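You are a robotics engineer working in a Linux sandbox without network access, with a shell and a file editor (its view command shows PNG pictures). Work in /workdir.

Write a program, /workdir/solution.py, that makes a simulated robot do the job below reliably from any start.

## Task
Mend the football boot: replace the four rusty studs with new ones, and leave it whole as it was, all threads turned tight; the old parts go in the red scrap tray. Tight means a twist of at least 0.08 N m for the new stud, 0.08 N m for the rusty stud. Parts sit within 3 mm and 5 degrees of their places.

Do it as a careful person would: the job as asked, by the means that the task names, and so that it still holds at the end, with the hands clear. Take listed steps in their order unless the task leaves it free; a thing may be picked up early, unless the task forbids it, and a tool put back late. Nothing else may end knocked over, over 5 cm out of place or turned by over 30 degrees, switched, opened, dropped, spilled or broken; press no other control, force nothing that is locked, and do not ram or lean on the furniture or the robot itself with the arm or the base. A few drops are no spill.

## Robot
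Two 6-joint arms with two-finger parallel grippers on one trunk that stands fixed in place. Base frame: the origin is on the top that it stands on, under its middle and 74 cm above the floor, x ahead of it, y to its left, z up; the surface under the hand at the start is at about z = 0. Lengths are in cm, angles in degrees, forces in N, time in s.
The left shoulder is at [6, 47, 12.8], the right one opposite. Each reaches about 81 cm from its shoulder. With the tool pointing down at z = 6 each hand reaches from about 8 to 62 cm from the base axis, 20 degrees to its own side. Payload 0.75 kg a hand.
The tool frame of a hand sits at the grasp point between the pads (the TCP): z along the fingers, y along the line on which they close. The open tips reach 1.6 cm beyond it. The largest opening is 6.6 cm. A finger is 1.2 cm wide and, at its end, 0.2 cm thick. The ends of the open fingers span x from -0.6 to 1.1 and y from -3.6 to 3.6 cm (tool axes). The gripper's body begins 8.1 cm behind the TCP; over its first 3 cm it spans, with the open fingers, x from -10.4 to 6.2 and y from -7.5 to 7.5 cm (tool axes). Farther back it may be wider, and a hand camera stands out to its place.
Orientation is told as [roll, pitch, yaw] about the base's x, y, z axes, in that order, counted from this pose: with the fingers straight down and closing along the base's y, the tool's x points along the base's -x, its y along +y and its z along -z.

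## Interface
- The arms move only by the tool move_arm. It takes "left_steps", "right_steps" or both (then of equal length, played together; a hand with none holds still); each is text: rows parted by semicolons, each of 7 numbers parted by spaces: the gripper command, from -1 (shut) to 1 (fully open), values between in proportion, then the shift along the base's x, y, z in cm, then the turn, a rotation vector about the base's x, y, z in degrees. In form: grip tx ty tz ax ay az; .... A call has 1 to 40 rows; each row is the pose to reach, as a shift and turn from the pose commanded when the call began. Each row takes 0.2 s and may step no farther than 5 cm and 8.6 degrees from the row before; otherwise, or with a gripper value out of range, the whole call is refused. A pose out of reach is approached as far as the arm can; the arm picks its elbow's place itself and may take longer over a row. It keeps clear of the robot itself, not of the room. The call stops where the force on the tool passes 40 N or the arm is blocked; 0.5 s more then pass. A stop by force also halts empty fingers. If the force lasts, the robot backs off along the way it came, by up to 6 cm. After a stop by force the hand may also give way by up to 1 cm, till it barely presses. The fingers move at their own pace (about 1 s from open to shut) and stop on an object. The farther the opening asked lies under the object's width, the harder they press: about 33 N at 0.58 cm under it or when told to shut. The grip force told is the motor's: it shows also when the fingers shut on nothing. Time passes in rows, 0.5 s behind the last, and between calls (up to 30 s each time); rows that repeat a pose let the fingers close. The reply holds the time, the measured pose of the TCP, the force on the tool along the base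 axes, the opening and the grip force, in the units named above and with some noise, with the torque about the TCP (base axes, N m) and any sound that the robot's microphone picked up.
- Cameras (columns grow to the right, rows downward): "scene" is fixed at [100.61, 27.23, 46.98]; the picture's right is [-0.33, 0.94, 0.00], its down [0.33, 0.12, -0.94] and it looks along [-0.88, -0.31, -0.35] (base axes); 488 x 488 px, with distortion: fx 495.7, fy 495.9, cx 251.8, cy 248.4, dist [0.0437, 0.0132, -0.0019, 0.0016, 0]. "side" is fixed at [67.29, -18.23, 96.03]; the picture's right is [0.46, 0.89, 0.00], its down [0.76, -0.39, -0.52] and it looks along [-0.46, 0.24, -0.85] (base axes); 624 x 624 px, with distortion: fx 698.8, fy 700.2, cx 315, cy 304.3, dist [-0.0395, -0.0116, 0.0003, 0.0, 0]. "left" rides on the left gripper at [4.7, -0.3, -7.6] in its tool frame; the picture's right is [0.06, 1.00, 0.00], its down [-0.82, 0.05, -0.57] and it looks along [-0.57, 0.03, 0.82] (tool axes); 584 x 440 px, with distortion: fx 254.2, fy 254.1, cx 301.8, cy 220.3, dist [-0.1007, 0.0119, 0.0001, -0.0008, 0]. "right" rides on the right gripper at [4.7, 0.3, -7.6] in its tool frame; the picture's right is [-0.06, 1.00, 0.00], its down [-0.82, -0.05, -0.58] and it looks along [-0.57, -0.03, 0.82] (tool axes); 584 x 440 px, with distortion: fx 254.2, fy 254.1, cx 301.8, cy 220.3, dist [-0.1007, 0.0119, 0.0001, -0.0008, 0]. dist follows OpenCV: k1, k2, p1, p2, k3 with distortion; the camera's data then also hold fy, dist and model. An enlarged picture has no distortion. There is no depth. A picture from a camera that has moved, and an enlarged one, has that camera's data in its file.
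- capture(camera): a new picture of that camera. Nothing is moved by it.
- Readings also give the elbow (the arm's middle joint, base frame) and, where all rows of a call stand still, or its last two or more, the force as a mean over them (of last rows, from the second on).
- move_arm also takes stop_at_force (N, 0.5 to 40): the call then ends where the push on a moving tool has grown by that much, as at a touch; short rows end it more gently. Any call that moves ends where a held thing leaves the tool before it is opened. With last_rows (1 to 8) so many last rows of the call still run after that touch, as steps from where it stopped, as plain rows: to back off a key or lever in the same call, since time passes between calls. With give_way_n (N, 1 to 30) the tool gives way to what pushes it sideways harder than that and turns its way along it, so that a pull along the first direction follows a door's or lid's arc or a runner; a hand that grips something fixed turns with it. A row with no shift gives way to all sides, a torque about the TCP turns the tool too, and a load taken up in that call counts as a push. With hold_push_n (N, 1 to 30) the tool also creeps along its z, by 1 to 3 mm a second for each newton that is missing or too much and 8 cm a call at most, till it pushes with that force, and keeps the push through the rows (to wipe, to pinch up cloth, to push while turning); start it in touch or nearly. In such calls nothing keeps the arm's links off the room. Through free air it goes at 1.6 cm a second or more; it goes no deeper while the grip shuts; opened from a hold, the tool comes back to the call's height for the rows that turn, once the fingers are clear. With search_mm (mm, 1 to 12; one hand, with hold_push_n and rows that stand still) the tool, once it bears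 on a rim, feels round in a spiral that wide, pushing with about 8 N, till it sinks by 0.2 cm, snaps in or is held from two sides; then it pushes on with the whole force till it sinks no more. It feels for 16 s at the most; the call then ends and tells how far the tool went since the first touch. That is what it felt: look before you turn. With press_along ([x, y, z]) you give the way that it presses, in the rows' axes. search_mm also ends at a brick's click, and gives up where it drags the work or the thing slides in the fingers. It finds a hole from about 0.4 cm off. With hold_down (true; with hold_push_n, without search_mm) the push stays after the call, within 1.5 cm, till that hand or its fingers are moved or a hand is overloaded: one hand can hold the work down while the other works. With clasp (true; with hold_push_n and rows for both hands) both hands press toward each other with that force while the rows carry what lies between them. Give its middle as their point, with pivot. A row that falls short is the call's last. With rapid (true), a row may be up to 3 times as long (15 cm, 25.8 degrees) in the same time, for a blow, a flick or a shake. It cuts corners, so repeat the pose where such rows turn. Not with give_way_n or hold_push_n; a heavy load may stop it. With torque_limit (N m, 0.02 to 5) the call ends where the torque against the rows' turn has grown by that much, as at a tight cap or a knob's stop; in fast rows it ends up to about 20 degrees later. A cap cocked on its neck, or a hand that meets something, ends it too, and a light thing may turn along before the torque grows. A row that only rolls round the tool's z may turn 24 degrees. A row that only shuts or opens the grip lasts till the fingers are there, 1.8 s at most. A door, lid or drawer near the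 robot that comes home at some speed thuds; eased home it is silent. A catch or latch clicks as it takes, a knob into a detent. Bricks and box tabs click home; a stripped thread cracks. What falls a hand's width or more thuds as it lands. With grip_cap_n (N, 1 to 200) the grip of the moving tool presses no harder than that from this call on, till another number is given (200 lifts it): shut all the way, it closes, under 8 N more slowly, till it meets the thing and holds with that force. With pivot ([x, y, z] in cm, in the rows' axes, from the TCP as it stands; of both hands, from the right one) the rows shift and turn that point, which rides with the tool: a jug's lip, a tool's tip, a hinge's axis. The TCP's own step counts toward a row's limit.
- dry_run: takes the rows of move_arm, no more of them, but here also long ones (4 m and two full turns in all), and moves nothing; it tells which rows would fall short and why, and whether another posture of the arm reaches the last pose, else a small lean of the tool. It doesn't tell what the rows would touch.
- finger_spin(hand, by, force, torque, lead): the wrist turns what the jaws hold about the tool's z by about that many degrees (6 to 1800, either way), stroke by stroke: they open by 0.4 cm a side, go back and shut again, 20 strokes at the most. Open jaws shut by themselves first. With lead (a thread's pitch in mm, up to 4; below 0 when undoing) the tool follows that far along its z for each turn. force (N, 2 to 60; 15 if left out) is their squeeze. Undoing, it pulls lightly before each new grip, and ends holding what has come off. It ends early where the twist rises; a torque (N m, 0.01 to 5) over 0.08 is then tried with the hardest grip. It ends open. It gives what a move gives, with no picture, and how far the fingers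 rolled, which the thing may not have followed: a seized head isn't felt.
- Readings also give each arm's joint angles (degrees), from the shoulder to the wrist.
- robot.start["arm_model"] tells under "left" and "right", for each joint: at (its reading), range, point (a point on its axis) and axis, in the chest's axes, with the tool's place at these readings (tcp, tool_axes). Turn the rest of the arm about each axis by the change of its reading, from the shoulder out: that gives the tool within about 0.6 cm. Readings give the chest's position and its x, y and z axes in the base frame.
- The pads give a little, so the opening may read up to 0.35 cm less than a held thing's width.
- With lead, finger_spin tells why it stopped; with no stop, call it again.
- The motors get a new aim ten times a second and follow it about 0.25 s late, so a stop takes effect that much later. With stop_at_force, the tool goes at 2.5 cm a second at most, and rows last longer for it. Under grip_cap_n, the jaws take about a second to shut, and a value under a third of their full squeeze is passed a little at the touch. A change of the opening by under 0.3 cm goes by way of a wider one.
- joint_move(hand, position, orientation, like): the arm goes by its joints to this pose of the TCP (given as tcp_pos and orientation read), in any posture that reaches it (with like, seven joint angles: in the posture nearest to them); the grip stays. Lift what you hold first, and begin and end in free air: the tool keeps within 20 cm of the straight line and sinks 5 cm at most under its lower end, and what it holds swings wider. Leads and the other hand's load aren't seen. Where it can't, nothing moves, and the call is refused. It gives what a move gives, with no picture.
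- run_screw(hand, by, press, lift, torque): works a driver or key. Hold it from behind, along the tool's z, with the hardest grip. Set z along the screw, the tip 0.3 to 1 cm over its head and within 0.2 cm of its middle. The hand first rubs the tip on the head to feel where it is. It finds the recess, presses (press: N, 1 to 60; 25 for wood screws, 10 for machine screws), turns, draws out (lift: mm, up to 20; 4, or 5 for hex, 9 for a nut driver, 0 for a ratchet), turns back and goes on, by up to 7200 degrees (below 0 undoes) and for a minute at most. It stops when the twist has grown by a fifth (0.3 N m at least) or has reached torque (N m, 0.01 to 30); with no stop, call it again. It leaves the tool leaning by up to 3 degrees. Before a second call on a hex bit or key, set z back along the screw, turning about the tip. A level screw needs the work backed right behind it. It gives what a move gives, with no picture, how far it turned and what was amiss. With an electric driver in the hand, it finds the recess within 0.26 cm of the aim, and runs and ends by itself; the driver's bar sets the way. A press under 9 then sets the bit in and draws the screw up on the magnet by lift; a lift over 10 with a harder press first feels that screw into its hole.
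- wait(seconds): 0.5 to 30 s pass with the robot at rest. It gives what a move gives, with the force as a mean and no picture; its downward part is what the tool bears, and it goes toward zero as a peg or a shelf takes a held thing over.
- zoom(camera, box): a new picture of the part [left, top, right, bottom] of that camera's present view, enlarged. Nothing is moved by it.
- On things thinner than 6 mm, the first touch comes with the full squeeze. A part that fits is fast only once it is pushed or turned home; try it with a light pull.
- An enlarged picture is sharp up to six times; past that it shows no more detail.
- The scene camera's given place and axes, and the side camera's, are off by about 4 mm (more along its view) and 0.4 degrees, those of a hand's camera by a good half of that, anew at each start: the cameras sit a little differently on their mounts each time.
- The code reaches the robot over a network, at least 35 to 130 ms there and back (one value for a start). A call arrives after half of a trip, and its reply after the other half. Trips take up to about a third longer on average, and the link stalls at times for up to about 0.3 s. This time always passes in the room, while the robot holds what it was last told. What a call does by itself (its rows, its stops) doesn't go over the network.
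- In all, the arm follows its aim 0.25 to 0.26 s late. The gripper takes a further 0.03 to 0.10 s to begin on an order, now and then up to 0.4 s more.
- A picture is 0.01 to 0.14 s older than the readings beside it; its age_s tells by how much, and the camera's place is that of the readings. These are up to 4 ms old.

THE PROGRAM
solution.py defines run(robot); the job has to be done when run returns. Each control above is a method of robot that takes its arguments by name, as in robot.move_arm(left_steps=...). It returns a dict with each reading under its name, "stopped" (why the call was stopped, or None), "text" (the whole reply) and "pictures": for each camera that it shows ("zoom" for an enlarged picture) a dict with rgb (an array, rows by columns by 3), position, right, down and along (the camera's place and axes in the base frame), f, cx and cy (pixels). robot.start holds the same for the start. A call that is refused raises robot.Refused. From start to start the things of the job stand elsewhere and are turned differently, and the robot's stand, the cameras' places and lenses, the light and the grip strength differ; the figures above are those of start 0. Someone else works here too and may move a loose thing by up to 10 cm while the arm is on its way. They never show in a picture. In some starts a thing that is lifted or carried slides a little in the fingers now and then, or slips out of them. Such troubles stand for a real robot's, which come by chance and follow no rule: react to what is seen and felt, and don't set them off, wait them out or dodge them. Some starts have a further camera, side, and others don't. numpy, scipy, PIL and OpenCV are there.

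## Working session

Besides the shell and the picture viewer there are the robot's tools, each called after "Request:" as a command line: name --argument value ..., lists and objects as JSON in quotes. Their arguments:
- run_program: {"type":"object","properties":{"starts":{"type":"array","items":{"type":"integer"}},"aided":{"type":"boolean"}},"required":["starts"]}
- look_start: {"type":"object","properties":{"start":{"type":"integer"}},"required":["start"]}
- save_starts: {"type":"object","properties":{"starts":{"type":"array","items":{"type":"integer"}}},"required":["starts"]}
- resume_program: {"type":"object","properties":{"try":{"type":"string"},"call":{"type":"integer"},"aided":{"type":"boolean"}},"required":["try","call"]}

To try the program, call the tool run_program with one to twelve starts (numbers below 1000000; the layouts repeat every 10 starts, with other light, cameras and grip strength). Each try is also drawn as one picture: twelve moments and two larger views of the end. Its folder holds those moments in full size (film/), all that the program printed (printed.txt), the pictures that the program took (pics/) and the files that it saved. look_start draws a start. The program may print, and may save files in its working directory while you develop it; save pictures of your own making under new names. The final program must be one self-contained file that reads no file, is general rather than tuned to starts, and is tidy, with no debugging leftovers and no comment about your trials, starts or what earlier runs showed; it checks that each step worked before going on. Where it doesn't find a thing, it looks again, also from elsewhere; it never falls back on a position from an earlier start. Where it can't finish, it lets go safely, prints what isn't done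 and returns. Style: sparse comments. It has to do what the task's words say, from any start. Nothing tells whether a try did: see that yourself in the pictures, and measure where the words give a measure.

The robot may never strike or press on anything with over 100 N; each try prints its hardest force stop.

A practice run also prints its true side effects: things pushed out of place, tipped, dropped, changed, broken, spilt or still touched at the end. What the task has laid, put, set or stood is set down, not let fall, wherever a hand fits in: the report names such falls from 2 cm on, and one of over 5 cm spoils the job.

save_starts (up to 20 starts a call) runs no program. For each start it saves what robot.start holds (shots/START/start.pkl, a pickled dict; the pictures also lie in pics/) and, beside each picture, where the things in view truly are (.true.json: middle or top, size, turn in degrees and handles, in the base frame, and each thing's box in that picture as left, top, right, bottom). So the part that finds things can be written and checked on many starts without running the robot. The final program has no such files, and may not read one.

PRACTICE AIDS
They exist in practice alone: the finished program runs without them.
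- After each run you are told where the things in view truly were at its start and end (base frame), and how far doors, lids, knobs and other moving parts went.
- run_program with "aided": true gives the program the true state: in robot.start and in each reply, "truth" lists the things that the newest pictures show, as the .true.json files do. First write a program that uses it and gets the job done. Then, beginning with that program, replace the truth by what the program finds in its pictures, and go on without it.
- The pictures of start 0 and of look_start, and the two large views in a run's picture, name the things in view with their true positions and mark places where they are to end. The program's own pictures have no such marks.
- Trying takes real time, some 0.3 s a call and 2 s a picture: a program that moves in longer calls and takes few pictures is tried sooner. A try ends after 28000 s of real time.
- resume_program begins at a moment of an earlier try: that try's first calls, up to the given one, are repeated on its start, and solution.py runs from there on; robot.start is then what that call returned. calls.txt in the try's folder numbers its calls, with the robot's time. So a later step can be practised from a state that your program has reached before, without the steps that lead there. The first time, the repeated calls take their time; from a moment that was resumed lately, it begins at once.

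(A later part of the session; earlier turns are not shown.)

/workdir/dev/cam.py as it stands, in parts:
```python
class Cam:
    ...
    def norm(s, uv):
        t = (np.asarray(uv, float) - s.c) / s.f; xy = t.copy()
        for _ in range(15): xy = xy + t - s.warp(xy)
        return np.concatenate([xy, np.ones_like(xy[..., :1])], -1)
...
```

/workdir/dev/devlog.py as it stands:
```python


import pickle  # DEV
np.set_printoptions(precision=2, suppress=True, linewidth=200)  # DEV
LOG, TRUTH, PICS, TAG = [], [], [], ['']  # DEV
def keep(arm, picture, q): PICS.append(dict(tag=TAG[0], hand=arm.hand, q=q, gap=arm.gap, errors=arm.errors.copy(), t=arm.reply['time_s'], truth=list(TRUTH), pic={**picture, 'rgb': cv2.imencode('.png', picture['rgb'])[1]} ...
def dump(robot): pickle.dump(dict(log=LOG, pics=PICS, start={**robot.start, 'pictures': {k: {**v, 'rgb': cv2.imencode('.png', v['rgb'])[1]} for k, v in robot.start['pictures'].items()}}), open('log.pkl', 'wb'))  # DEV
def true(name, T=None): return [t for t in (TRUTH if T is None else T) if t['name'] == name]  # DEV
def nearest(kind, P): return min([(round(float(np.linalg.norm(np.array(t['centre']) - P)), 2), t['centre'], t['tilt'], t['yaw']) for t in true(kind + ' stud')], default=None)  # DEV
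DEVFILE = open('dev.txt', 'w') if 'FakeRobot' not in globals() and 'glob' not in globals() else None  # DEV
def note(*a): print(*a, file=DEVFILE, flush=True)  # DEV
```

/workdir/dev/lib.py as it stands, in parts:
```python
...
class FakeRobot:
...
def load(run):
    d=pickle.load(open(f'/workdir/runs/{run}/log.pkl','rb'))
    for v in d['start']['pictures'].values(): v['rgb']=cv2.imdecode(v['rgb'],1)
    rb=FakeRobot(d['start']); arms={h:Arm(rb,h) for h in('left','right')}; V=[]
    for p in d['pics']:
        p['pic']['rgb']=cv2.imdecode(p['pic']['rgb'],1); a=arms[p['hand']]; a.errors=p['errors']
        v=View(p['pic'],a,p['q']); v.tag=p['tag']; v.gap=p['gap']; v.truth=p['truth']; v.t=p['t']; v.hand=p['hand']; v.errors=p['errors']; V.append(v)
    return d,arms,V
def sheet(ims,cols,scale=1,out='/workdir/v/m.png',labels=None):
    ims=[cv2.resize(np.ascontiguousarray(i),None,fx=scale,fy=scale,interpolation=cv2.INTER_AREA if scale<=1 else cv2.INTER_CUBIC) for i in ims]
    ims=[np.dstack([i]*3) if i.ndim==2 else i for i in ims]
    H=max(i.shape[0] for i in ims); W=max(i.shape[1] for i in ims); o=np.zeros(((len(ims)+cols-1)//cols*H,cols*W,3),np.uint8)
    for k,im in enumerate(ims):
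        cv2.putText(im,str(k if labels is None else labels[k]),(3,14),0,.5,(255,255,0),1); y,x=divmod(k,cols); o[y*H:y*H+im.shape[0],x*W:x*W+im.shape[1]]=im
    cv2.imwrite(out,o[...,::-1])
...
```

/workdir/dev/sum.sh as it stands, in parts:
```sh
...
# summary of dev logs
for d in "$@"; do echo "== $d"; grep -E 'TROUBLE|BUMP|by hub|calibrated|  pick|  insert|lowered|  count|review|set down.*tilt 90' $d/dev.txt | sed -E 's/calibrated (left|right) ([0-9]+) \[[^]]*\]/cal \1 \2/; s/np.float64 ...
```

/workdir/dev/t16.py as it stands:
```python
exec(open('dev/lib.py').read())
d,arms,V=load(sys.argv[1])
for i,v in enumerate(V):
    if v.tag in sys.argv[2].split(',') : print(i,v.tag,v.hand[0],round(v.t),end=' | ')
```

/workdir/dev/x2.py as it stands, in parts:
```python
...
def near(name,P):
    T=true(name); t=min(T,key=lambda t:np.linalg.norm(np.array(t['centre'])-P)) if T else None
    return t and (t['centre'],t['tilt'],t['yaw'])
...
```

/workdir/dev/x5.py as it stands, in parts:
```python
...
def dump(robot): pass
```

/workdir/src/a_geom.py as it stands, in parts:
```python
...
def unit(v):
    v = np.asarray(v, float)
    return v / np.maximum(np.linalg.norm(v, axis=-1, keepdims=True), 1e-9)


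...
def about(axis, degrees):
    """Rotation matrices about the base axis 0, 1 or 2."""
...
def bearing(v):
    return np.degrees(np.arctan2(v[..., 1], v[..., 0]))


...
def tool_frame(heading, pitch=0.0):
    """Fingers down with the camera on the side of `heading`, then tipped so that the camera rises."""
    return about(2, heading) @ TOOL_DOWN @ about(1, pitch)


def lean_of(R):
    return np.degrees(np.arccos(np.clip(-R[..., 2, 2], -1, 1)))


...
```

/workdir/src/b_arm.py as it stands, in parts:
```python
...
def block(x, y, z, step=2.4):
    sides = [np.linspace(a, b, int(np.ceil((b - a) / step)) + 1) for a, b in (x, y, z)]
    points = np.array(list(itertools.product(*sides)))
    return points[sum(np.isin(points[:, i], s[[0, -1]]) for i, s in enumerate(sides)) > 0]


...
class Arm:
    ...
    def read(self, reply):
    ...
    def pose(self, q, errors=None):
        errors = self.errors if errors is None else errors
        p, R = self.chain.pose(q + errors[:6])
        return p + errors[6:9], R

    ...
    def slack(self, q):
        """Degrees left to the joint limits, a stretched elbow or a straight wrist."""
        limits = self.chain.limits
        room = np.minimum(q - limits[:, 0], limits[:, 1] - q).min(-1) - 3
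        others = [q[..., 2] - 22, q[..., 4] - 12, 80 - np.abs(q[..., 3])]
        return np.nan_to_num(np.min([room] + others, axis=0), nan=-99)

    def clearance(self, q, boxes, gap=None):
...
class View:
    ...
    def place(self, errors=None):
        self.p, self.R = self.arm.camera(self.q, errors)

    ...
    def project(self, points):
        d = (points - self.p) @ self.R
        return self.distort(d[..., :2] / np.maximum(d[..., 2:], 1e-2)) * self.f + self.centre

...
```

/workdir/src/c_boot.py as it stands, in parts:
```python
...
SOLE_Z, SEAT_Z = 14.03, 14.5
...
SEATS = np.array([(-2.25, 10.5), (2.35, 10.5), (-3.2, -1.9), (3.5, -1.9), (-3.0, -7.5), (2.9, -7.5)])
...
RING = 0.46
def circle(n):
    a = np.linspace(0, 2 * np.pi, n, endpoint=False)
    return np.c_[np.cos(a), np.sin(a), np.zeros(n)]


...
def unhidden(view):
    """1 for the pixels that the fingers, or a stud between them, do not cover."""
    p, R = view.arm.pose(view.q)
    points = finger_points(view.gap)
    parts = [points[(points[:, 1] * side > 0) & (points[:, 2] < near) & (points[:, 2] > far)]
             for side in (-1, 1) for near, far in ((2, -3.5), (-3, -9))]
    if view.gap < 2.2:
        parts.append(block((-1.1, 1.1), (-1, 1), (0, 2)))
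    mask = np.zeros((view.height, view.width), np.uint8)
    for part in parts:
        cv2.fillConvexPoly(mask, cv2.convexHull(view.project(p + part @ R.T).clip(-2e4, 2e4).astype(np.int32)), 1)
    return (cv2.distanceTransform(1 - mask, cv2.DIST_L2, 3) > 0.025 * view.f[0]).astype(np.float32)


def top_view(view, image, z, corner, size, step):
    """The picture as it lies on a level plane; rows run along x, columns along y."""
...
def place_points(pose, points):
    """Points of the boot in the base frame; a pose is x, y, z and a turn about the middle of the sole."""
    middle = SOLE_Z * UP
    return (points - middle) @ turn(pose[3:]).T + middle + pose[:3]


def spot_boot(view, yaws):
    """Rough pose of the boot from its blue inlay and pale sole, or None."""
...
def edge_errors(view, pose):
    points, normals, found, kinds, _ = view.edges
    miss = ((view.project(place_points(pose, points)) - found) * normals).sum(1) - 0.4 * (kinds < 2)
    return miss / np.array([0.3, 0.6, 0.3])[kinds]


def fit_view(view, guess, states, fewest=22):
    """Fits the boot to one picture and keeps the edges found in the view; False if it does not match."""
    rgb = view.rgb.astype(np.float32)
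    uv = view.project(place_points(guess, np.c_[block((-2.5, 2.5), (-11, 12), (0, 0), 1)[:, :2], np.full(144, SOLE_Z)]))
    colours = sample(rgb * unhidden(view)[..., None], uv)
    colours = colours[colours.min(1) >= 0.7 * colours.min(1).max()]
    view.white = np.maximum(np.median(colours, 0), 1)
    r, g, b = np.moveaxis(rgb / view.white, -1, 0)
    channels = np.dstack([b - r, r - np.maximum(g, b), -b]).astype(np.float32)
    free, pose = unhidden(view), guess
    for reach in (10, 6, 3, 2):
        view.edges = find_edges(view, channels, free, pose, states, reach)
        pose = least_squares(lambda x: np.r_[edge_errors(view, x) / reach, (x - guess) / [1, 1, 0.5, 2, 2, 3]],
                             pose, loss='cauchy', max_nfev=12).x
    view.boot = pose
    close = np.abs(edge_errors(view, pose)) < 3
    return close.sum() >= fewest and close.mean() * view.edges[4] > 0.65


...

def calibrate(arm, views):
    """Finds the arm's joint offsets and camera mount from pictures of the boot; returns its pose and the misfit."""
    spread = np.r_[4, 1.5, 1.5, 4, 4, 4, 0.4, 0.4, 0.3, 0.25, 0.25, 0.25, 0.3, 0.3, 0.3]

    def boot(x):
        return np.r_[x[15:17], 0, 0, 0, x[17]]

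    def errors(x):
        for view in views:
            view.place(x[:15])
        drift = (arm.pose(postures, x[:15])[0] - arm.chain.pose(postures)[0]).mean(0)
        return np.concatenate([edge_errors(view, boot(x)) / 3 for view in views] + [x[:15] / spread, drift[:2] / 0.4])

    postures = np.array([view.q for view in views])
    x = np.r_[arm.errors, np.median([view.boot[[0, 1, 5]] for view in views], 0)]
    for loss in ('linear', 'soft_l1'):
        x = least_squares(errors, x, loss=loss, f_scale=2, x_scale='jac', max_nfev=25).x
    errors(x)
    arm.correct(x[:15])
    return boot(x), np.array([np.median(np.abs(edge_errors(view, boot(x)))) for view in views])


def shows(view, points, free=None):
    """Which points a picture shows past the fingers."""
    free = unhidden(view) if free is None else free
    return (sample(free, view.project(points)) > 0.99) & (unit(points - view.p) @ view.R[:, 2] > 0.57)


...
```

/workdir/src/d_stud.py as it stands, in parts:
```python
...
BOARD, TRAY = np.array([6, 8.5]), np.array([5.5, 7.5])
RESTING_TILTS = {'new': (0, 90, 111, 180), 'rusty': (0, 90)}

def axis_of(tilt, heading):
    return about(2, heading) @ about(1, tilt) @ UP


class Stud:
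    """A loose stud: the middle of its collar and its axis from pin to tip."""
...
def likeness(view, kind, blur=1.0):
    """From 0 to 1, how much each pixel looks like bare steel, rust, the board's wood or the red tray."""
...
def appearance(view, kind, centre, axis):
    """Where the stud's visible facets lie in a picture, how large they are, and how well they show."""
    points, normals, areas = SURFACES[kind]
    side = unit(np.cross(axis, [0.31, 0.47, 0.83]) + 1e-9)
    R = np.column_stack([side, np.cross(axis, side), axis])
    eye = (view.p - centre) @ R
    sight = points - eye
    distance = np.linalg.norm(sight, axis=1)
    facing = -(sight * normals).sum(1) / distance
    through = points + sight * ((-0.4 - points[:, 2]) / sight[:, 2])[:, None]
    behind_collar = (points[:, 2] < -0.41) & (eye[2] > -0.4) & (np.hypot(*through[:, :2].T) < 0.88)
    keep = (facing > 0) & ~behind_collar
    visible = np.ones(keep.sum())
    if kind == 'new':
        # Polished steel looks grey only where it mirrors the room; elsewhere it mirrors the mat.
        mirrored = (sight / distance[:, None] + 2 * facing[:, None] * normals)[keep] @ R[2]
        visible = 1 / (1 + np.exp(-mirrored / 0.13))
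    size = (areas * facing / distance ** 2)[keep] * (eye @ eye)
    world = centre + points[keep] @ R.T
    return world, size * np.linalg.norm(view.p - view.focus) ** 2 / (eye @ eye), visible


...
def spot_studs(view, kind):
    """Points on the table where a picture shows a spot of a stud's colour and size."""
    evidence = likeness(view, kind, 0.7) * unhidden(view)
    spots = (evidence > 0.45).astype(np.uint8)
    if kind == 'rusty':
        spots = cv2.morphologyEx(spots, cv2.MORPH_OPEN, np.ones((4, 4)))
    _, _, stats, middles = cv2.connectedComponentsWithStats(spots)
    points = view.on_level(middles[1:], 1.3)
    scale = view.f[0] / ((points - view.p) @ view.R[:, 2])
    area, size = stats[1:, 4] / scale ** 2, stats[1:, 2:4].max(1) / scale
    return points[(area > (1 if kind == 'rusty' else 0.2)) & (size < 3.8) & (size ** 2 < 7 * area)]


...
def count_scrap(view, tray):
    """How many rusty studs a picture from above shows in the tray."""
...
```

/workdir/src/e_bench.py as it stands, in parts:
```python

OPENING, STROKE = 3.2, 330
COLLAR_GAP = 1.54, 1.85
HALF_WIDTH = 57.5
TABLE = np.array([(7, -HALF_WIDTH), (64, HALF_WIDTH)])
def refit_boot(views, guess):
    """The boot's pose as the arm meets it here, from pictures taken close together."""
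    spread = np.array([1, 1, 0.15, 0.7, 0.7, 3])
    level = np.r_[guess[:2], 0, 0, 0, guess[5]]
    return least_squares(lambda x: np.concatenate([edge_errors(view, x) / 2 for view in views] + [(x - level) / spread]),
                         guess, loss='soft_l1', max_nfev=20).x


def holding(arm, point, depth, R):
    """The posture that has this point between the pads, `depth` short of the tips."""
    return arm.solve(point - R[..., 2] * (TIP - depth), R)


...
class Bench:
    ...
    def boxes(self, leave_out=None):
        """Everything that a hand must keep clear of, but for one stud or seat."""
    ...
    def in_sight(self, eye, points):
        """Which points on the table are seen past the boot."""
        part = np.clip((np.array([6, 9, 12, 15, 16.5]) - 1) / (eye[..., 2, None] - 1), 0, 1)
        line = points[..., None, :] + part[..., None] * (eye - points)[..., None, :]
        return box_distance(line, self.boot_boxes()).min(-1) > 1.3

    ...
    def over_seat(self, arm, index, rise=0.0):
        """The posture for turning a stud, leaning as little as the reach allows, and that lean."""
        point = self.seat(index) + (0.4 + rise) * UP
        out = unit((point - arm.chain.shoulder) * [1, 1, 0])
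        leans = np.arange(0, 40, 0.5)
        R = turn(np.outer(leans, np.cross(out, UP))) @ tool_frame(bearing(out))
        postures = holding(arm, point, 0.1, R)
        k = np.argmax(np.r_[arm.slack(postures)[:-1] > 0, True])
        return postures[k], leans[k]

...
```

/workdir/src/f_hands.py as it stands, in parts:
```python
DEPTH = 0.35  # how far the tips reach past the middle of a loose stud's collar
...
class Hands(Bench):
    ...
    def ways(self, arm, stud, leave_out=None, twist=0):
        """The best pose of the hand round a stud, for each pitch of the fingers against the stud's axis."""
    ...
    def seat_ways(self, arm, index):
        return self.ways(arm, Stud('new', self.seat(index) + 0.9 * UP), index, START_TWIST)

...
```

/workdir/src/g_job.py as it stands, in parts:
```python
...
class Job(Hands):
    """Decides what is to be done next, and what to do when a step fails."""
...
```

View /workdir/v/m.png

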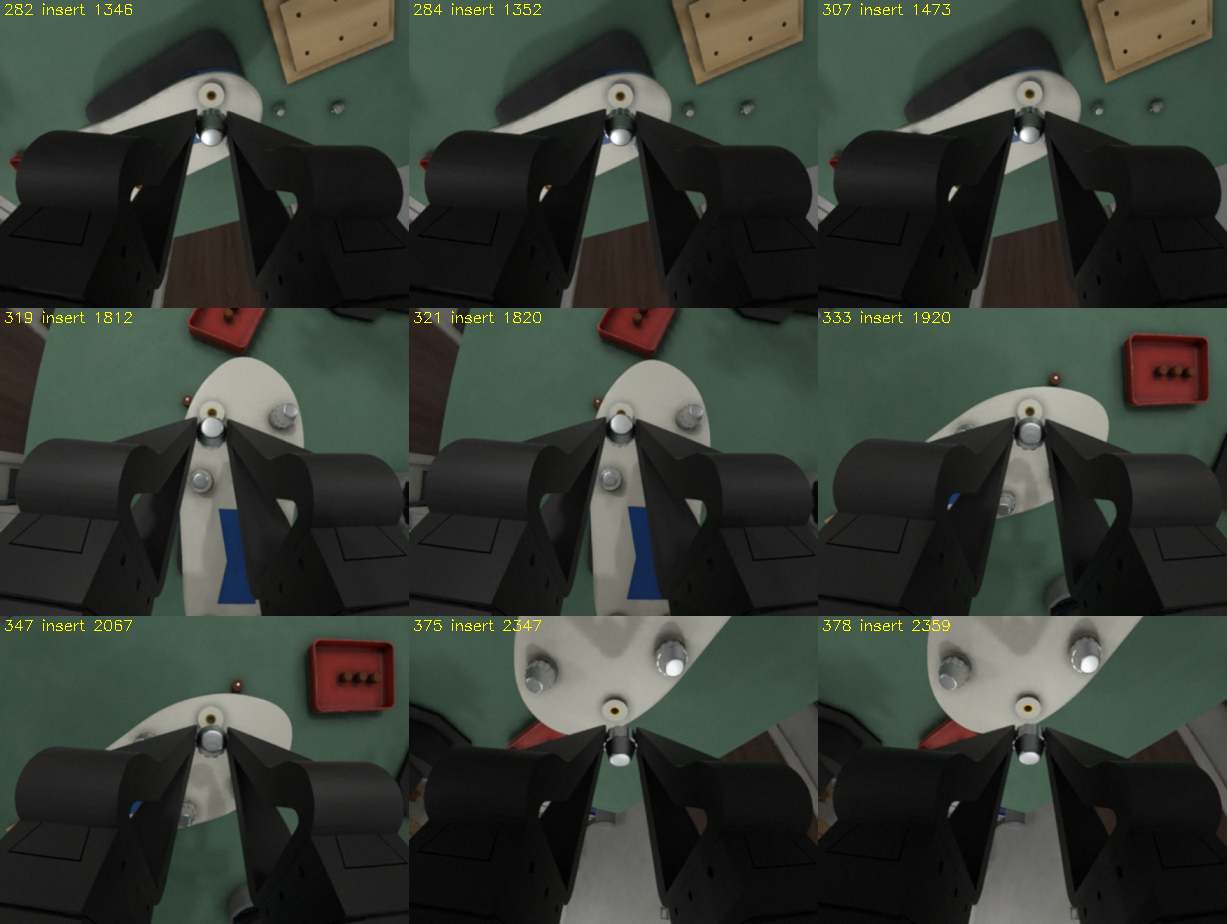

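```bash
cd /workdir; cat > dev/t20.py <<'EOF'
exec(open('dev/lib.py').read())
import time
d,arms,V=load('025_start24')
J=Job(FakeRobot(d['start'])); J.arms=list(arms.values())
J.boot=np.array([37.2,3.47,0,0,0,0.2]); J.board=np.array([36.2,32.1,1.5]); J.tray=np.array([39.95,-25.95,3]); J.states=['new','new','new','new','new','empty']
s=Stud('new',[43,18.57,1.0],axis_of(90,120)); J.studs=[s]
for a in J.arms:
    print(a.hand,{int(p):(round(float(w.cost),1),round(float(lean_of(w.R))),w.opening) for p,w in J.ways(a,s).items()})
    for i in (0,2,3,5): print('   seat',i,{int(p):round(float(w.cost),1) for p,w in J.seat_ways(a,i).items()})
a=J.arms[0]
for spin in (90,270,0,180):
  for pitch in range(-135,136,15):
    R=about(2,120)@about(1,90)@tool_frame(spin,pitch)
    if lean_of(R)<70 and abs(R[2,1])<.1:
        q=np.array([holding(a,s.centre,DEPTH,R),holding(a,s.centre,DEPTH-3.5,R)])
        print(spin,pitch,'lean %.0f'%lean_of(R),'dir %.0f'%bearing(-R[:,2]),q[0].round(0),a.slack(q),a.clearance(q,J.boxes(s),3.2))
EOF
python3 dev/t20.py
```

```text
left {}
   seat 0 {-55: 4.7, -50: 4.1, -45: 3.2, -40: 2.7, -35: 2.3, -30: 1.9, -25: 1.5, -20: 1.2, -15: 0.9, -10: 0.6, -5: 0.3, 0: 0.1, 5: 0.3, 10: 0.5, 15: 0.8, 20: 1.2, 25: 1.4, 30: 1.7, -65: 5.6, -60: 5.2, 35: 2.1, -70: 6.7, 40: 2.4, 45: 2.8, 50: 3.2, 55: 3.7, 60: 4.1, 65: 4.4, 70: 5.5}
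   seat 2 {-60: 5.2, -55: 4.7, -50: 4.1, -45: 2.9, -40: 2.5, -35: 2.2, -30: 1.8, -25: 1.4, -20: 1.1, -15: 0.9, -10: 0.6, -5: 0.3, 0: 0.0, -70: 6.4, -65: 5.7, 5: 0.4, 10: 0.7, 15: 0.9, 20: 1.2, 25: 1.4, 30: 1.8, 35: 2.1, 40: 2.5, 45: 2.9, 50: 3.4, 55: 3.7, 60: 4.1, 65: 4.5, 70: 5.1}
   seat 3 {-50: 4.2, -45: 3.7, -40: 3.1, -35: 2.3, -30: 1.9, -25: 1.5, -20: 1.2, -15: 0.9, -10: 0.6, 25: 1.4, 30: 1.8, 35: 2.2, 40: 2.5, 45: 2.7, 50: 3.3, 55: 4.1, 15: 0.9, 20: 1.2, 10: 0.7}
   seat 5 {-45: 5.2, -40: 3.4, -35: 2.8, -30: 2.2, 35: 2.4, 40: 3.1, 45: 4.7, 25: 1.5, 30: 2.0, 20: 1.2, -25: 1.6, -20: 1.2}
right {}
   seat 0 {-70: 6.5, -65: 5.5, -60: 4.9, -55: 4.9, -50: 3.2, -45: 2.9, -40: 2.6, -35: 2.4, 55: 3.6, 60: 4.0, 65: 4.4, 70: 5.4, 40: 3.1, 45: 2.6, 50: 3.0}
   seat 2 {-70: 6.7, -65: 5.7, -60: 5.1, -55: 4.5, -50: 4.1, -45: 3.6, -40: 3.2, -35: 2.7, -30: 2.2, -25: 1.6, -20: 1.2, -15: 0.9, -10: 0.6, 15: 0.9, 20: 1.2, 25: 1.4, 30: 1.8, 35: 2.2, 40: 2.6, 45: 2.9, 50: 3.2, 55: 3.6, 60: 4.1, 65: 4.6, 70: 5.5, 10: 0.6}
   seat 3 {-50: 4.4, -45: 3.8, -40: 2.9, -35: 2.4, -30: 1.9, -25: 1.5, -20: 1.2, -15: 1.0, -65: 7.8, -60: 5.4, -55: 4.9, 40: 2.6, 45: 3.1, 50: 3.5, 25: 1.3, 30: 1.7, 35: 2.1, 20: 1.1, 15: 1.8, 55: 3.9, 60: 4.4, 65: 6.4}
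   seat 5 {-45: 3.7, -40: 3.2, -35: 2.7, -30: 2.0, -25: 1.6, -20: 1.2, -15: 0.9, -10: 0.6, -5: 0.4, -55: 4.8, -50: 4.3, -60: 5.2, -70: 7.5, -65: 5.9, 10: 0.6, 15: 0.9, 20: 1.1, 25: 1.4, 30: 1.9, 35: 2.4, 40: 2.7, 45: 3.1, 5: 0.6, 50: 3.4, 55: 3.8, 60: 4.2, 65: 4.8, 70: 6.3}
0 -135 lean 45 dir -60 [ 43.  70.  22. -18. 130. 160.] [ -6.53 -99.  ] [-3.65   nan]
0 -120 lean 30 dir -60 [ 42.  51.  54. -11. 103. 164.] [7.79 8.82] [-3.25 -1.97]
0 -105 lean 15 dir -60 [ 40.  39.  74.  -7.  82. 164.] [8.41 8.65] [-3.25 -1.65]
0 -90 lean 0 dir 65 [ 38.  29.  90.  -2.  61. 160.] [12.16 12.16] [-3.21 -0.78]
0 -75 lean 15 dir 120 [ 35.  21. 104.   8.  42. 150.] [21.65 21.19] [-3.19 -0.79]
0 -60 lean 30 dir 120 [ 31.  17. 116.  34.  24. 123.] [12.3  16.32] [-2.13 -0.3 ]
0 -45 lean 45 dir 120 [  27.   17.  126.  -86.  -23. -118.] [-35.46  -5.27] [-1.26  1.21]
0 -30 lean 60 dir 120 [  24.   22.  132.  -54.  -41. -153.] [-53.39 -54.36] [-3.59 -1.84]
180 30 lean 60 dir 120 [ 24.  22. 132. -54. -41.  27.] [-53.39 -54.36] [-1.57 -1.08]
180 45 lean 45 dir 120 [ 27.  17. 126. -86. -23.  62.] [-35.46  -5.27] [-0.63  1.85]
180 60 lean 30 dir 120 [ 31.  17. 116.  34.  24. -57.] [12.3  16.32] [-1.87 -0.6 ]
180 75 lean 15 dir 120 [ 35.  21. 104.   8.  42. -30.] [29.54 34.35] [-3.18 -0.94]
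180 90 lean 0 dir -150 [ 38.  29.  90.  -2.  61. -20.] [38.3  41.18] [-3.45 -0.78]
180 105 lean 15 dir -60 [ 40.  39.  74.  -7.  82. -16.] [28.45 29.05] [-3.36 -1.87]
180 120 lean 30 dir -60 [ 42.  51.  54. -11. 103. -16.] [16.01 10.92] [-3.53 -1.69]
180 135 lean 45 dir -60 [ 43.  70.  22. -18. 130. -20.] [ -6.53 -99.  ] [-3.65   nan]
```

```bash
cd /workdir; python3 dev/t16.py 025_start24 stud | cut -c1-600; python3 - <<'EOF'
import cv2,glob
f=sorted(glob.glob('/workdir/runs/025_start24/film/*')); print(f)
EOF
```

```text
40 stud r 207 | 41 stud r 210 | 42 stud r 215 | 56 stud r 508 | 57 stud r 511 | 58 stud r 514 | 74 stud l 752 | 75 stud l 756 | 76 stud l 760 | 77 stud l 765 | 78 stud l 769 | 79 stud l 772 | 80 stud l 774 | 81 stud l 780 | 82 stud l 784 | 83 stud l 788 | 84 stud l 790 | 85 stud l 795 | 95 stud l 1064 | 96 stud l 1067 | 97 stud l 1071 | 104 stud r 1218 | 105 stud r 1219 | 106 stud r 1224 | 107 stud r 1227 | 108 stud r 1230 | 109 stud r 1233 | 110 stud l 1240 | 111 stud l 1244 | 112 stud l 1249 | 113 stud l 1252 | 114 stud l 1258 | 115 stud l 1263 | 116 stud l 1269 | 117 stud l 1274 | 118 stud 
['/workdir/runs/025_start24/film/00_0s.png', '/workdir/runs/025_start24/film/01_44s.png', '/workdir/runs/025_start24/film/02_86s.png', '/workdir/runs/025_start24/film/03_122s.png', '/workdir/runs/025_start24/film/04_194s.png', '/workdir/runs/025_start24/film/05_303s.png', '/workdir/runs/025_start24/film/06_464s.png', '/workdir/runs/025_start24/film/07_605s.png', '/workdir/runs/025_start24/film/08_744s.png', '/workdir/runs/025_start24/film/09_869s.png', '/workdir/runs/025_start24/film/10_1071s.png', '/workdir/runs/025_start24/film/11_1316s.png']
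```

```bash
cd /workdir; grep -h '  count' runs/025_start2*/dev.txt | sed -E 's/np.float64//g; s/array//g' | cut -c1-150; cat > dev/t21.py <<'EOF'
exec(open('dev/lib.py').read())
import re
out=[]
for run in sorted(glob.glob('runs/02[4-9]_start*')+glob.glob('runs/03*_start*')):
    if not os.path.exists(run+'/log.pkl'): continue
    key='/workdir/v/cache_'+run[5:]+'.pkl'
    if not os.path.exists(key):
        d,arms,V=load(run[5:])
        for h in arms:
            cal=[v for v in V if v.tag=='cal' and v.hand==h]; W=[]
            e=[v.errors for v in V if v.hand==h][-1]; arms[h].errors=e
            for v in cal[:4]:
                v.place(); g=spot_boot(v,range(-12,13,4))
                if g is not None and fit_view(v,g,['rusty','new','rusty','rusty','new','rusty']): W.append(v.white)
            arms[h].white=np.median(W,0).astype(np.float32)
        pickle.dump({h:arms[h].white for h in arms},open(key,'wb'))
EOF
python3 dev/t21.py; cat >> dev/lib.py <<'EOF'
def load2(run):
    d,arms,V=load(run); key='/workdir/v/cache_'+run+'.pkl'
    if not os.path.exists(key):
        for h in arms:
            cal=[v for v in V if v.tag=='cal' and v.hand==h]; W=[]
            arms[h].errors=[v.errors for v in V if v.hand==h][-1]
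            for v in cal[:4]:
                v.place(); g=spot_boot(v,range(-12,13,4))
                if g is not None and fit_view(v,g,['rusty','new','rusty','rusty','new','rusty']): W.append(v.white)
            arms[h].white=np.median(W,0).astype(np.float32)
        pickle.dump({h:arms[h].white for h in arms},open(key,'wb'))
    for h,w in pickle.load(open(key,'rb')).items(): arms[h].white=w; arms[h].errors=[v.errors for v in V if v.hand==h][-1]
    return d,arms,V
EOF
cat > dev/t22.py <<'EOF'
exec(open('dev/lib.py').read())
C=[]
for run in sorted(glob.glob('runs/02[4-9]_start*')+glob.glob('runs/03*_start*')):
    if not os.path.exists(run+'/log.pkl'): continue
    d,arms,V=load2(run[5:]); vs=[v for v in V if v.tag=='count' and v.R[2,2]<-0.6 and true('red scrap tray',v.truth)][:2]
    for v in vs:
        t=true('red scrap tray',v.truth)[0]; v.tray=np.r_[t['centre'][:2],t['yaw']+90]; v.run=run[5:]; v.n=sum(np.hypot(*(np.array(s['centre'][:2])-v.tray[:2]))<7 and s['centre'][2]<3 for s in true('rusty stud',v.truth)); v.arm.robot=None; v.arm.reply=None; v.arm.lens=None; C.append(v)
pickle.dump(C,open('v/count.pkl','wb'))
ims=[top_view(v,v.rgb.astype(np.float32),1.5,v.tray[:2]-10,(20,20),0.1).astype(np.uint8) for v in C]
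sheet(ims,6,1,labels=[v.run[9:]+' %d %d'%(v.n,count_scrap(v,v.tray)) for v in C])
EOF
python3 dev/t22.py
```

```text
  count 4 [('scrap', ([2.29, 2.14, 2.09, 2.18]), (118.67000000000003)), ('scrap', ([2.08, 2.16, 2.17]), (112.06000000000002))]
  count 3 [('scrap', ([2.25, 2.17, 2.12]), (108.46000000000002)), ('scrap', ([2.13, 2.12, 2.08]), (107.73000000000002))]
  count 3 [('scrap', ([2.32, 2.15, 2.23]), (107.34000000000002)), ('scrap', ([2.09, 2.06, 2.05]), (109.00000000000001))]
  count 3 [('scrap', ([2.21, 2.04, 2.07]), (108.14000000000001)), ('scrap', ([2.31, 2.08, 2.16]), (109.04000000000002))]
  count 3 [('scrap', ([2.13, 2.08, 2.06]), (108.94000000000003)), ('scrap', ([2.26, 2.12, 2.08]), (108.23000000000002))]
  count 3 [('scrap', ([2.17, 2.  , 2.06]), (108.13000000000002)), ('scrap', ([2.21, 2.11, 2.07]), (109.23000000000002))]
  count 3 [('scrap', ([2.12, 2.09, 2.04]), (107.87000000000002)), ('scrap', ([2.29, 2.2 , 2.11]), (108.64000000000001))]
  count 3 [('scrap', ([2.07, 2.03, 2.02]), (108.99000000000002)), ('scrap', ([2.26, 2.11, 2.07]), (108.51000000000002))]
  count 4 [('scrap', ([2.3 , 2.16, 2.12, 2.29]), (118.39000000000003)), ('scrap', ([2.12, 2.14, 2.14]), (111.56000000000002))]
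  count 3 [('scrap', ([2.18, 2.11, 2.12]), (113.28000000000002)), ('scrap', ([1.99, 2.01, 2.01]), (112.48000000000002))]
  count 3 [('scrap', ([2.15, 2.13, 2.15]), (111.61000000000003)), ('scrap', ([2.02, 2.05, 2.  ]), (111.44000000000003))]
  count 3 [('scrap', ([2.11, 2.23, 2.05]), (111.27000000000002)), ('scrap', ([2.07, 2.04, 2.05]), (111.24000000000002))]
  count 3 [('scrap', ([2.13, 2.22, 2.17]), (111.35000000000002)), ('scrap', ([2.17, 2.17, 2.04]), (111.46000000000002))]
  count 3 [('scrap', ([2.07, 2.21, 2.21]), (112.08000000000003)), ('scrap', ([2.07, 1.93, 2.06]), (111.93000000000002))]
  count 3 [('scrap', ([2.12, 2.25, 2.15]), (112.34000000000002)), ('scrap', ([2.12, 2.  , 2.06]), (112.24000000000002))]
  count 3 [('scrap', ([2.14, 2.17, 2.12]), (111.64000000000001)), ('scrap', ([2.06, 2.03, 2.05]), (111.29000000000002))]
  count 3 [('scrap', ([2.  , 2.  , 2.06]), (111.53000000000002)), ('scrap', ([2.08, 2.23, 2.27]), (112.16000000000003))]
  count 4 [('scrap', ([2.28, 2.09, 2.27, 2.35]), (117.39000000000003)), ('scrap', ([2.17, 2.05, 2.12]), (109.55000000000003))]
  count 3 [('scrap', ([2.16, 2.02]), (114.48000000000002)), ('scrap', ([2.19, 2.07, 2.07]), (114.80000000000003))]
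  count 4 [('scrap', ([2.22, 2.09, 2.47, 2.22]), (113.72000000000003)), ('scrap', ([2.23, 2.09, 2.36, 2.14]), (113.63000000000002))]
```

View /workdir/v/m.png

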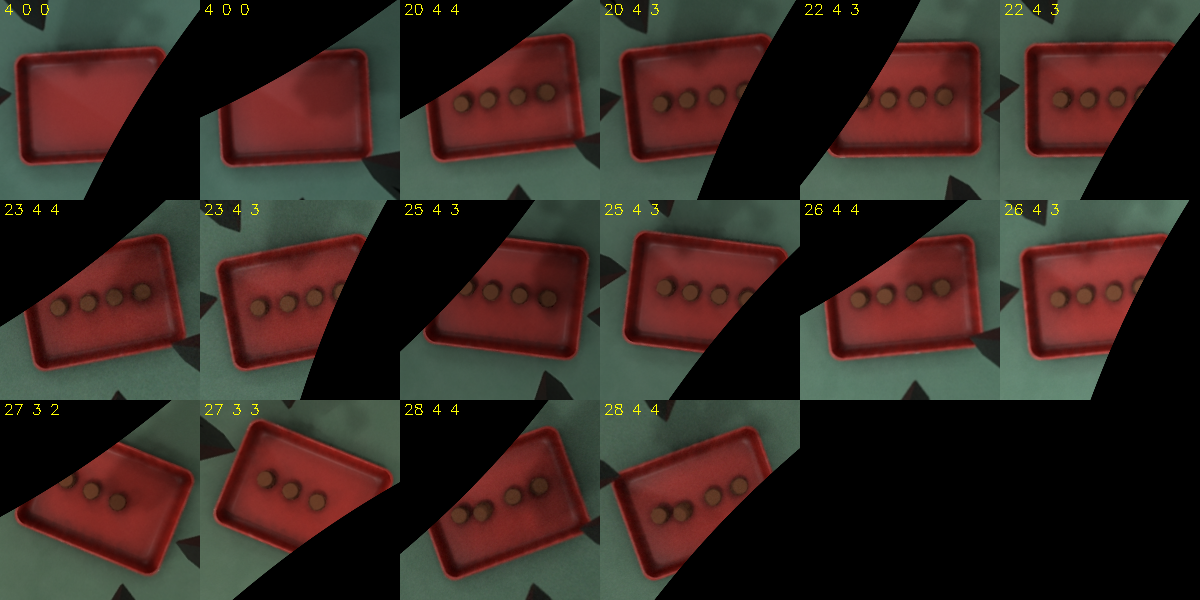

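```bash
cd /workdir; awk '/BUMP 1187/,/STEP fit/' runs/025_start27/dev.txt | sed -E 's/np.float64//g; s/array//g' | cut -c1-250; cat > dev/t23.py <<'EOF'
exec(open('dev/lib.py').read())
d,arms,V=load2('025_start27')
vs=[v for v in V if 1187<v.t<1290 and v.tag=='survey' and v.hand=='right']
J=Job(FakeRobot(d['start'])); J.boot=np.array([31.48,-0.31,0,0,0,0]); P=np.array([38.2,-14.7,0.9]); ims=[]
for v in vs:
    sp=spot_studs(v,'rusty'); print(round(v.t),shows(v,P[None]),J.in_sight(v.p,P),unit(v.p-P)[2].round(2),[p for p in sp if np.linalg.norm(p-P)<3])
    im=v.rgb.copy(); cv2.circle(im,tuple(np.int32(v.project(P))),14,(255,255,0),1); ims.append(im)
sheet(ims,4,.52)
EOF
python3 dev/t23.py
```

```text
       BUMP 1187.2 [  51.18   17.5    64.38  -18.84   91.88 -110.79] [ 39.77 -15.14  25.12] stopped (right hand): the held thing left the tool; the commanded pose is now the measured
TROUBLE the right arm stopped (right hand): the held thing left the tool; the commanded pose is now the measured one
STEP scrap [] 1190.2
  tray [ 32.  -32.7 -22.5] 0.79 [ 31.7 -32.7 -22.5] [([32.1, -33.2, 1.2], -112.0)]
  count 3 [('scrap', ([2.16, 2.02]), (114.48000000000002)), ('scrap', ([2.19, 2.07, 2.07]), (114.80000000000003))]
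  stock [30.8 27.9 -1.5] [ 31.7  -32.85 -22.5 ] [('new', ([34.7, 42.5]), (1.4)), ('new', ([42.45, 36.07]), (1.4)), ('new', ([45.26,  9.7 ]), (1.3)), ('new', ([40.26, 17.89]), (1.2))]
  stock [30.5 28.2 -1.5] [ 31.7  -32.85 -22.5 ] [('new', ([44.89,  8.81]), (1.75)), ('new', ([40.03, 17.24]), (1.5)), ('new', ([42.4 , 36.04]), (1.2)), ('new', ([34.37, 42.45]), (1.2))]
TROUBLE no loose rusty stud is to be seen
STEP fit [] 1236.9
1201 [False] True 0.86 []
1204 [ True] True 0.89 []
1206 [ True] True 0.94 []
1209 [ True] True 0.98 []
1211 [ True] True 0.99 []
1213 [ True] True 0.98 []
1216 [ True] True 0.87 []
```

View /workdir/v/m.png

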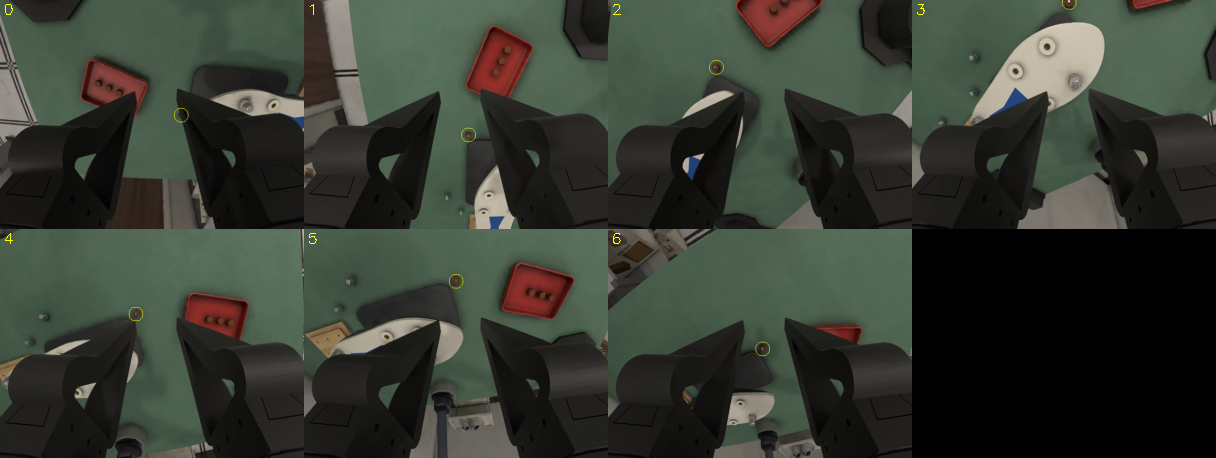

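```bash
cd /workdir; cat > dev/t23.py <<'EOF'
exec(open('dev/lib.py').read())
d,arms,V=load2('025_start27')
vs=[v for v in V if 1203<v.t<1290 and v.tag=='survey' and v.hand=='right']
P=np.array([38.2,-14.7,0.9]); ims=[];ev=[]
print(true('rusty stud',vs[2].truth))
for v in vs:
    u=np.int32(v.project(P)); f=lambda im: cv2.resize(cv2.getRectSubPix(im,(40,40),(float(u[0]),float(u[1]))),None,fx=5,fy=5,interpolation=cv2.INTER_NEAREST)
    ims.append(f(v.rgb)); ev.append(f((likeness(v,'rusty',.7)*255).astype(np.uint8)))
sheet(ims+ev,6,1)
EOF
python3 dev/t23.py
```

```text
[{'name': 'rusty stud', 'centre': [31.5, -34.5, 1.3], 'size': [1.8, 1.8, 1.7], 'yaw': -150.0, 'tilt': 0, 'foot_top_z': [0.4, 2.1]}, {'name': 'rusty stud', 'centre': [32.6, -31.9, 1.3], 'size': [1.8, 1.8, 1.7], 'yaw': -77.0, 'tilt': 0, 'foot_top_z': [0.4, 2.1]}, {'name': 'rusty stud', 'centre': [30.4, -37.0, 1.3], 'size': [1.8, 1.8, 1.7], 'yaw': -46.0, 'tilt': 0, 'foot_top_z': [0.4, 2.1]}, {'name': 'rusty stud', 'centre': [38.7, -15.1, 0.9], 'size': [1.8, 1.8, 1.7], 'yaw': 101.0, 'tilt': 180, 'foot_top_z': [0.0, 1.7]}]
```

View /workdir/v/m.png

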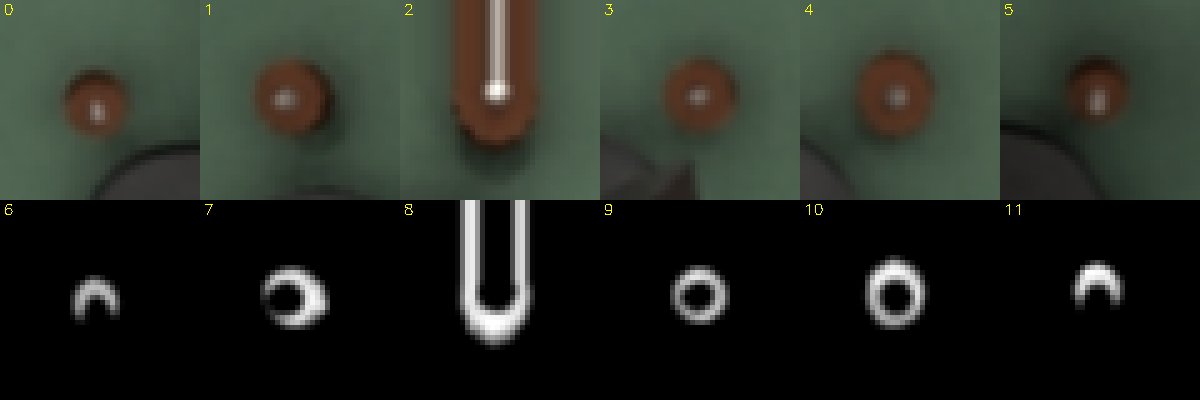

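```bash
cd /workdir; cp -r src /tmp/src_025; python3 - <<'EOF'
import re
def sub(f,a,b,n=1):
    s=open(f).read(); assert s.count(a)>=1,(f,a); assert n==0 or s.count(a)==n,(f,a,s.count(a)); open(f,'w').write(s.replace(a,b))
B,C,D,E,F,G=['src/'+x+'.py' for x in ('b_arm','c_boot','d_stud','e_bench','f_hands','g_job')]
# held stud mask
sub(C,"block((-1.1, 1.1), (-1, 1), (0, 2))","block((-1.1, 1.5), (-1, 1), (0, 2))")
sub(C,"def fit_view(view, guess, states, fewest=22):","def fit_view(view, guess, states):")
sub(C,"close.sum() >= fewest and","close.sum() >= 22 and")
sub(C,'''def calibrate(arm, views):''','''def spot_socket(view, near):
    """The middle of the brass socket near a point, or None."""
    step, reach, n = 0.025, 2.4, 36
    maps = np.dstack([view.rgb[..., 2].astype(np.float32), unhidden(view)])
    blue, free = np.moveaxis(top_view(view, maps, near[2], near[:2] - reach, (2 * reach,) * 2, step), -1, 0)
    dark = np.clip(1.7 - 2 * blue / max(np.percentile(blue, 80), 1), 0, 1)
    radius = np.hypot(*np.mgrid[-n:n + 1, -n:n + 1]) * step
    disc, rim = radius < RING, (radius > RING) & (radius < 1.7 * RING)
    pattern = disc / disc.sum() - rim / rim.sum()
    score = cv2.matchTemplate(((dark - 0.5) * free).astype(np.float32), pattern.astype(np.float32), cv2.TM_CCORR)
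    _, best, _, (column, row) = cv2.minMaxLoc(score)
    LOG.append(('socket', best))  # DEV
    return near + np.r_[(np.array([row, column]) + n) * step - reach, 0] if best > 0.65 else None


def calibrate(arm, views):''')
# rust
sub(D,"'rusty': (0, 90)}","'rusty': (0, 90, 180)}")
sub(D,"    visible = np.ones(keep.sum())\n","    visible = 1.0 * (points[keep, 2] > -0.41)\n")
sub(D,"        spots = cv2.morphologyEx(spots, cv2.MORPH_OPEN, np.ones((4, 4)))\n",
      "        spots = cv2.morphologyEx(cv2.morphologyEx(spots, cv2.MORPH_CLOSE, np.ones((7, 7))), cv2.MORPH_OPEN, np.ones((4, 4)))\n")
# boot refit with a firm prior
sub(E,'''    return least_squares(lambda x: np.concatenate([edge_errors(view, x) / 2 for view in views] + [(x - level) / spread]),
                         guess, loss='soft_l1', max_nfev=20).x
''','''
    def errors(x):
        return np.concatenate([np.arcsinh(edge_errors(view, x) / 2) for view in views] + [(x - level) / spread])

    return least_squares(errors, guess, max_nfev=20).x
''')
sub(E,"OPENING, STROKE = 3.2, 330\n","OPENING, STROKE = 3.2, 330\nSTEADY_ELBOW = 40  # a straighter arm cannot hold its height\n")
sub(E,"        k = np.argmax(np.r_[arm.slack(postures)[:-1] > 0, True])\n",
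      "        good = (arm.slack(postures) > 0) & (postures[:, 2] > STEADY_ELBOW)\n        k = np.argmax(np.r_[good[:-1], True])\n")
EOF
cat > dev/t24.py <<'EOF'
exec(open('dev/lib.py').read())
import re
for run in sys.argv[1:]:
    d,arms,V=load2(run); L=[l for l in open(f'runs/{run}/dev.txt') if l.startswith('calibrated right')][0]
    boot=np.array(re.findall(r'\[(.*?)\]',L)[1].split(),float); out=[]
    for v in V:
        if v.tag=='insert' and v.p[2]<30.5:
            v.arm.errors=v.errors
            tip=v.arm.pose(v.q); P=tip[0]+5.75*tip[1][:,2]
            S=place_points(boot,np.c_[SEATS,np.full(6,SEAT_Z)]); i=np.linalg.norm(S-P,axis=1).argmin()
            if np.linalg.norm(S[i]-P)>2.5: continue
            s=spot_socket(v,S[i]); out.append('%d %.2f %s'%(i,LOG[-1][1],None if s is None else (s-S[i])[:2]))
    print(run,' | '.join(out[:14]))
EOF
python3 dev/t24.py 025_start2{0,1,2,3,4,5,6,7,8,9}
```

```text
025_start20 0 0.21 None | 0 0.21 None | 0 0.21 None | 0 0.21 None | 0 0.21 None | 2 0.24 None | 0 0.21 None | 0 0.21 None | 0 0.21 None | 0 0.21 None | 0 0.23 None | 3 0.19 None | 5 0.22 None | 5 0.21 None
025_start21 2 0.24 None | 0 0.21 None | 0 0.38 None
025_start22 0 0.21 None | 2 0.20 None | 3 0.31 None | 5 0.21 None
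025_start23 0 0.20 None | 0 0.20 None | 0 0.20 None | 0 0.21 None | 0 0.20 None | 5 0.18 None | 2 0.27 None | 3 0.49 None
025_start24 2 0.36 None | 0 0.22 None | 3 0.13 None
025_start25 0 0.23 None | 2 0.30 None | 3 0.20 None | 5 0.21 None | 5 0.21 None | 5 0.21 None | 5 0.21 None | 5 0.21 None | 5 0.21 None
025_start26 2 0.37 None | 0 0.21 None | 3 0.21 None | 5 0.21 None | 5 0.21 None | 5 0.21 None | 5 0.32 None | 5 0.19 None | 5 0.36 None
025_start27 0 0.21 None | 0 0.21 None | 0 0.21 None | 0 0.21 None | 0 0.21 None | 0 0.71 [-0.02  0.  ] | 0 0.21 None | 0 0.21 None | 0 0.21 None | 0 0.21 None | 2 0.20 None | 3 0.21 None | 5 0.20 None | 5 0.18 None
025_start28 2 0.30 None | 5 0.45 None | 3 0.42 None | 0 0.22 None | 5 0.13 None
025_start29 2 0.25 None | 0 0.20 None | 0 0.20 None | 0 0.20 None | 0 0.21 None | 0 0.21 None | 0 0.21 None | 0 0.20 None | 0 0.20 None | 0 0.22 None | 3 0.21 None | 5 0.42 None
```

```bash
cd /workdir; sed -i 's/^import re$/import re\nunhidden=lambda v: np.ones((v.height,v.width),np.float32)/' dev/t24.py; python3 dev/t24.py 025_start2{0,1,2,3,4,5,6,7,8,9} | cut -c1-330
```

```text
025_start20 0 0.80 [0. 0.] | 0 0.80 [-0.02  0.  ] | 0 0.80 [0. 0.] | 0 0.80 [-0.02  0.  ] | 0 0.81 [0. 0.] | 2 0.70 [ 0.02 -0.02] | 0 0.81 [0. 0.] | 0 0.81 [ 0.   -0.03] | 0 0.81 [ 0.   -0.03] | 0 0.81 [0. 0.] | 0 0.78 [-0.02  0.  ] | 3 0.90 [0.05 0.  ] | 5 0.83 [0. 0.] | 5 0.83 [0. 0.]
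025_start21 2 0.78 [-0.02  0.  ] | 0 0.78 [0.02 0.03] | 0 0.77 [0.02 0.03]
025_start22 0 0.80 [0.05 0.05] | 2 0.92 [ 0.07 -0.05] | 3 0.55 None | 5 0.87 [-0.02  0.  ]
025_start23 0 0.84 [-0.02  0.  ] | 0 0.84 [0. 0.] | 0 0.78 [-0.05  0.03] | 0 0.79 [-0.02  0.03] | 0 0.82 [-0.02  0.03] | 5 0.88 [0.02 0.05] | 2 0.90 [0.03 0.  ] | 3 0.69 [-0.02  0.03]
025_start24 2 0.79 [-0.05  0.03] | 0 0.85 [-0.02  0.  ] | 3 0.39 None
025_start25 0 0.77 [-0.05  0.  ] | 2 0.88 [0.03 0.  ] | 3 0.82 [ 0.05 -0.02] | 5 0.79 [0.05 0.  ] | 5 0.81 [0.05 0.  ] | 5 0.81 [0.05 0.  ] | 5 0.76 [0.05 0.  ] | 5 0.84 [0.08 0.  ] | 5 0.69 [ 0.08 -0.03]
025_start26 2 0.67 [-0.05  0.08] | 0 0.74 [0.05 0.03] | 3 0.82 [-0.02  0.03] | 5 0.78 [-0.05  0.03] | 5 0.77 [-0.08  0.05] | 5 0.79 [-0.05  0.05] | 5 0.78 [-0.08  0.03] | 5 0.84 [-0.05  0.  ] | 5 0.82 [0. 0.]
025_start27 0 0.78 [-0.02 -0.03] | 0 0.78 [ 0.   -0.03] | 0 0.78 [0. 0.] | 0 0.79 [-0.02 -0.03] | 0 0.80 [0. 0.] | 0 0.79 [-0.02  0.  ] | 0 0.79 [-0.02  0.  ] | 0 0.77 [-0.02  0.  ] | 0 0.80 [0. 0.] | 0 0.79 [-0.05  0.  ] | 2 0.86 [-0.05  0.03] | 3 0.71 [-0.02  0.03] | 5 0.73 [0.   0.03] | 5 0.42 None
025_start28 2 0.68 [0. 0.] | 5 0.68 [-0.02 -0.03] | 3 0.62 None | 0 0.81 [0. 0.] | 5 0.67 [-0.3  -0.07]
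025_start29 2 0.77 [0.02 0.  ] | 0 0.80 [-0.02  0.03] | 0 0.79 [0.   0.05] | 0 0.80 [0.   0.03] | 0 0.79 [0.   0.05] | 0 0.81 [0.02 0.03] | 0 0.79 [0.   0.03] | 0 0.79 [0.   0.03] | 0 0.80 [0.   0.03] | 0 0.79 [0.   0.03] | 3 0.60 None | 5 0.69 [0.02 0.03]
```

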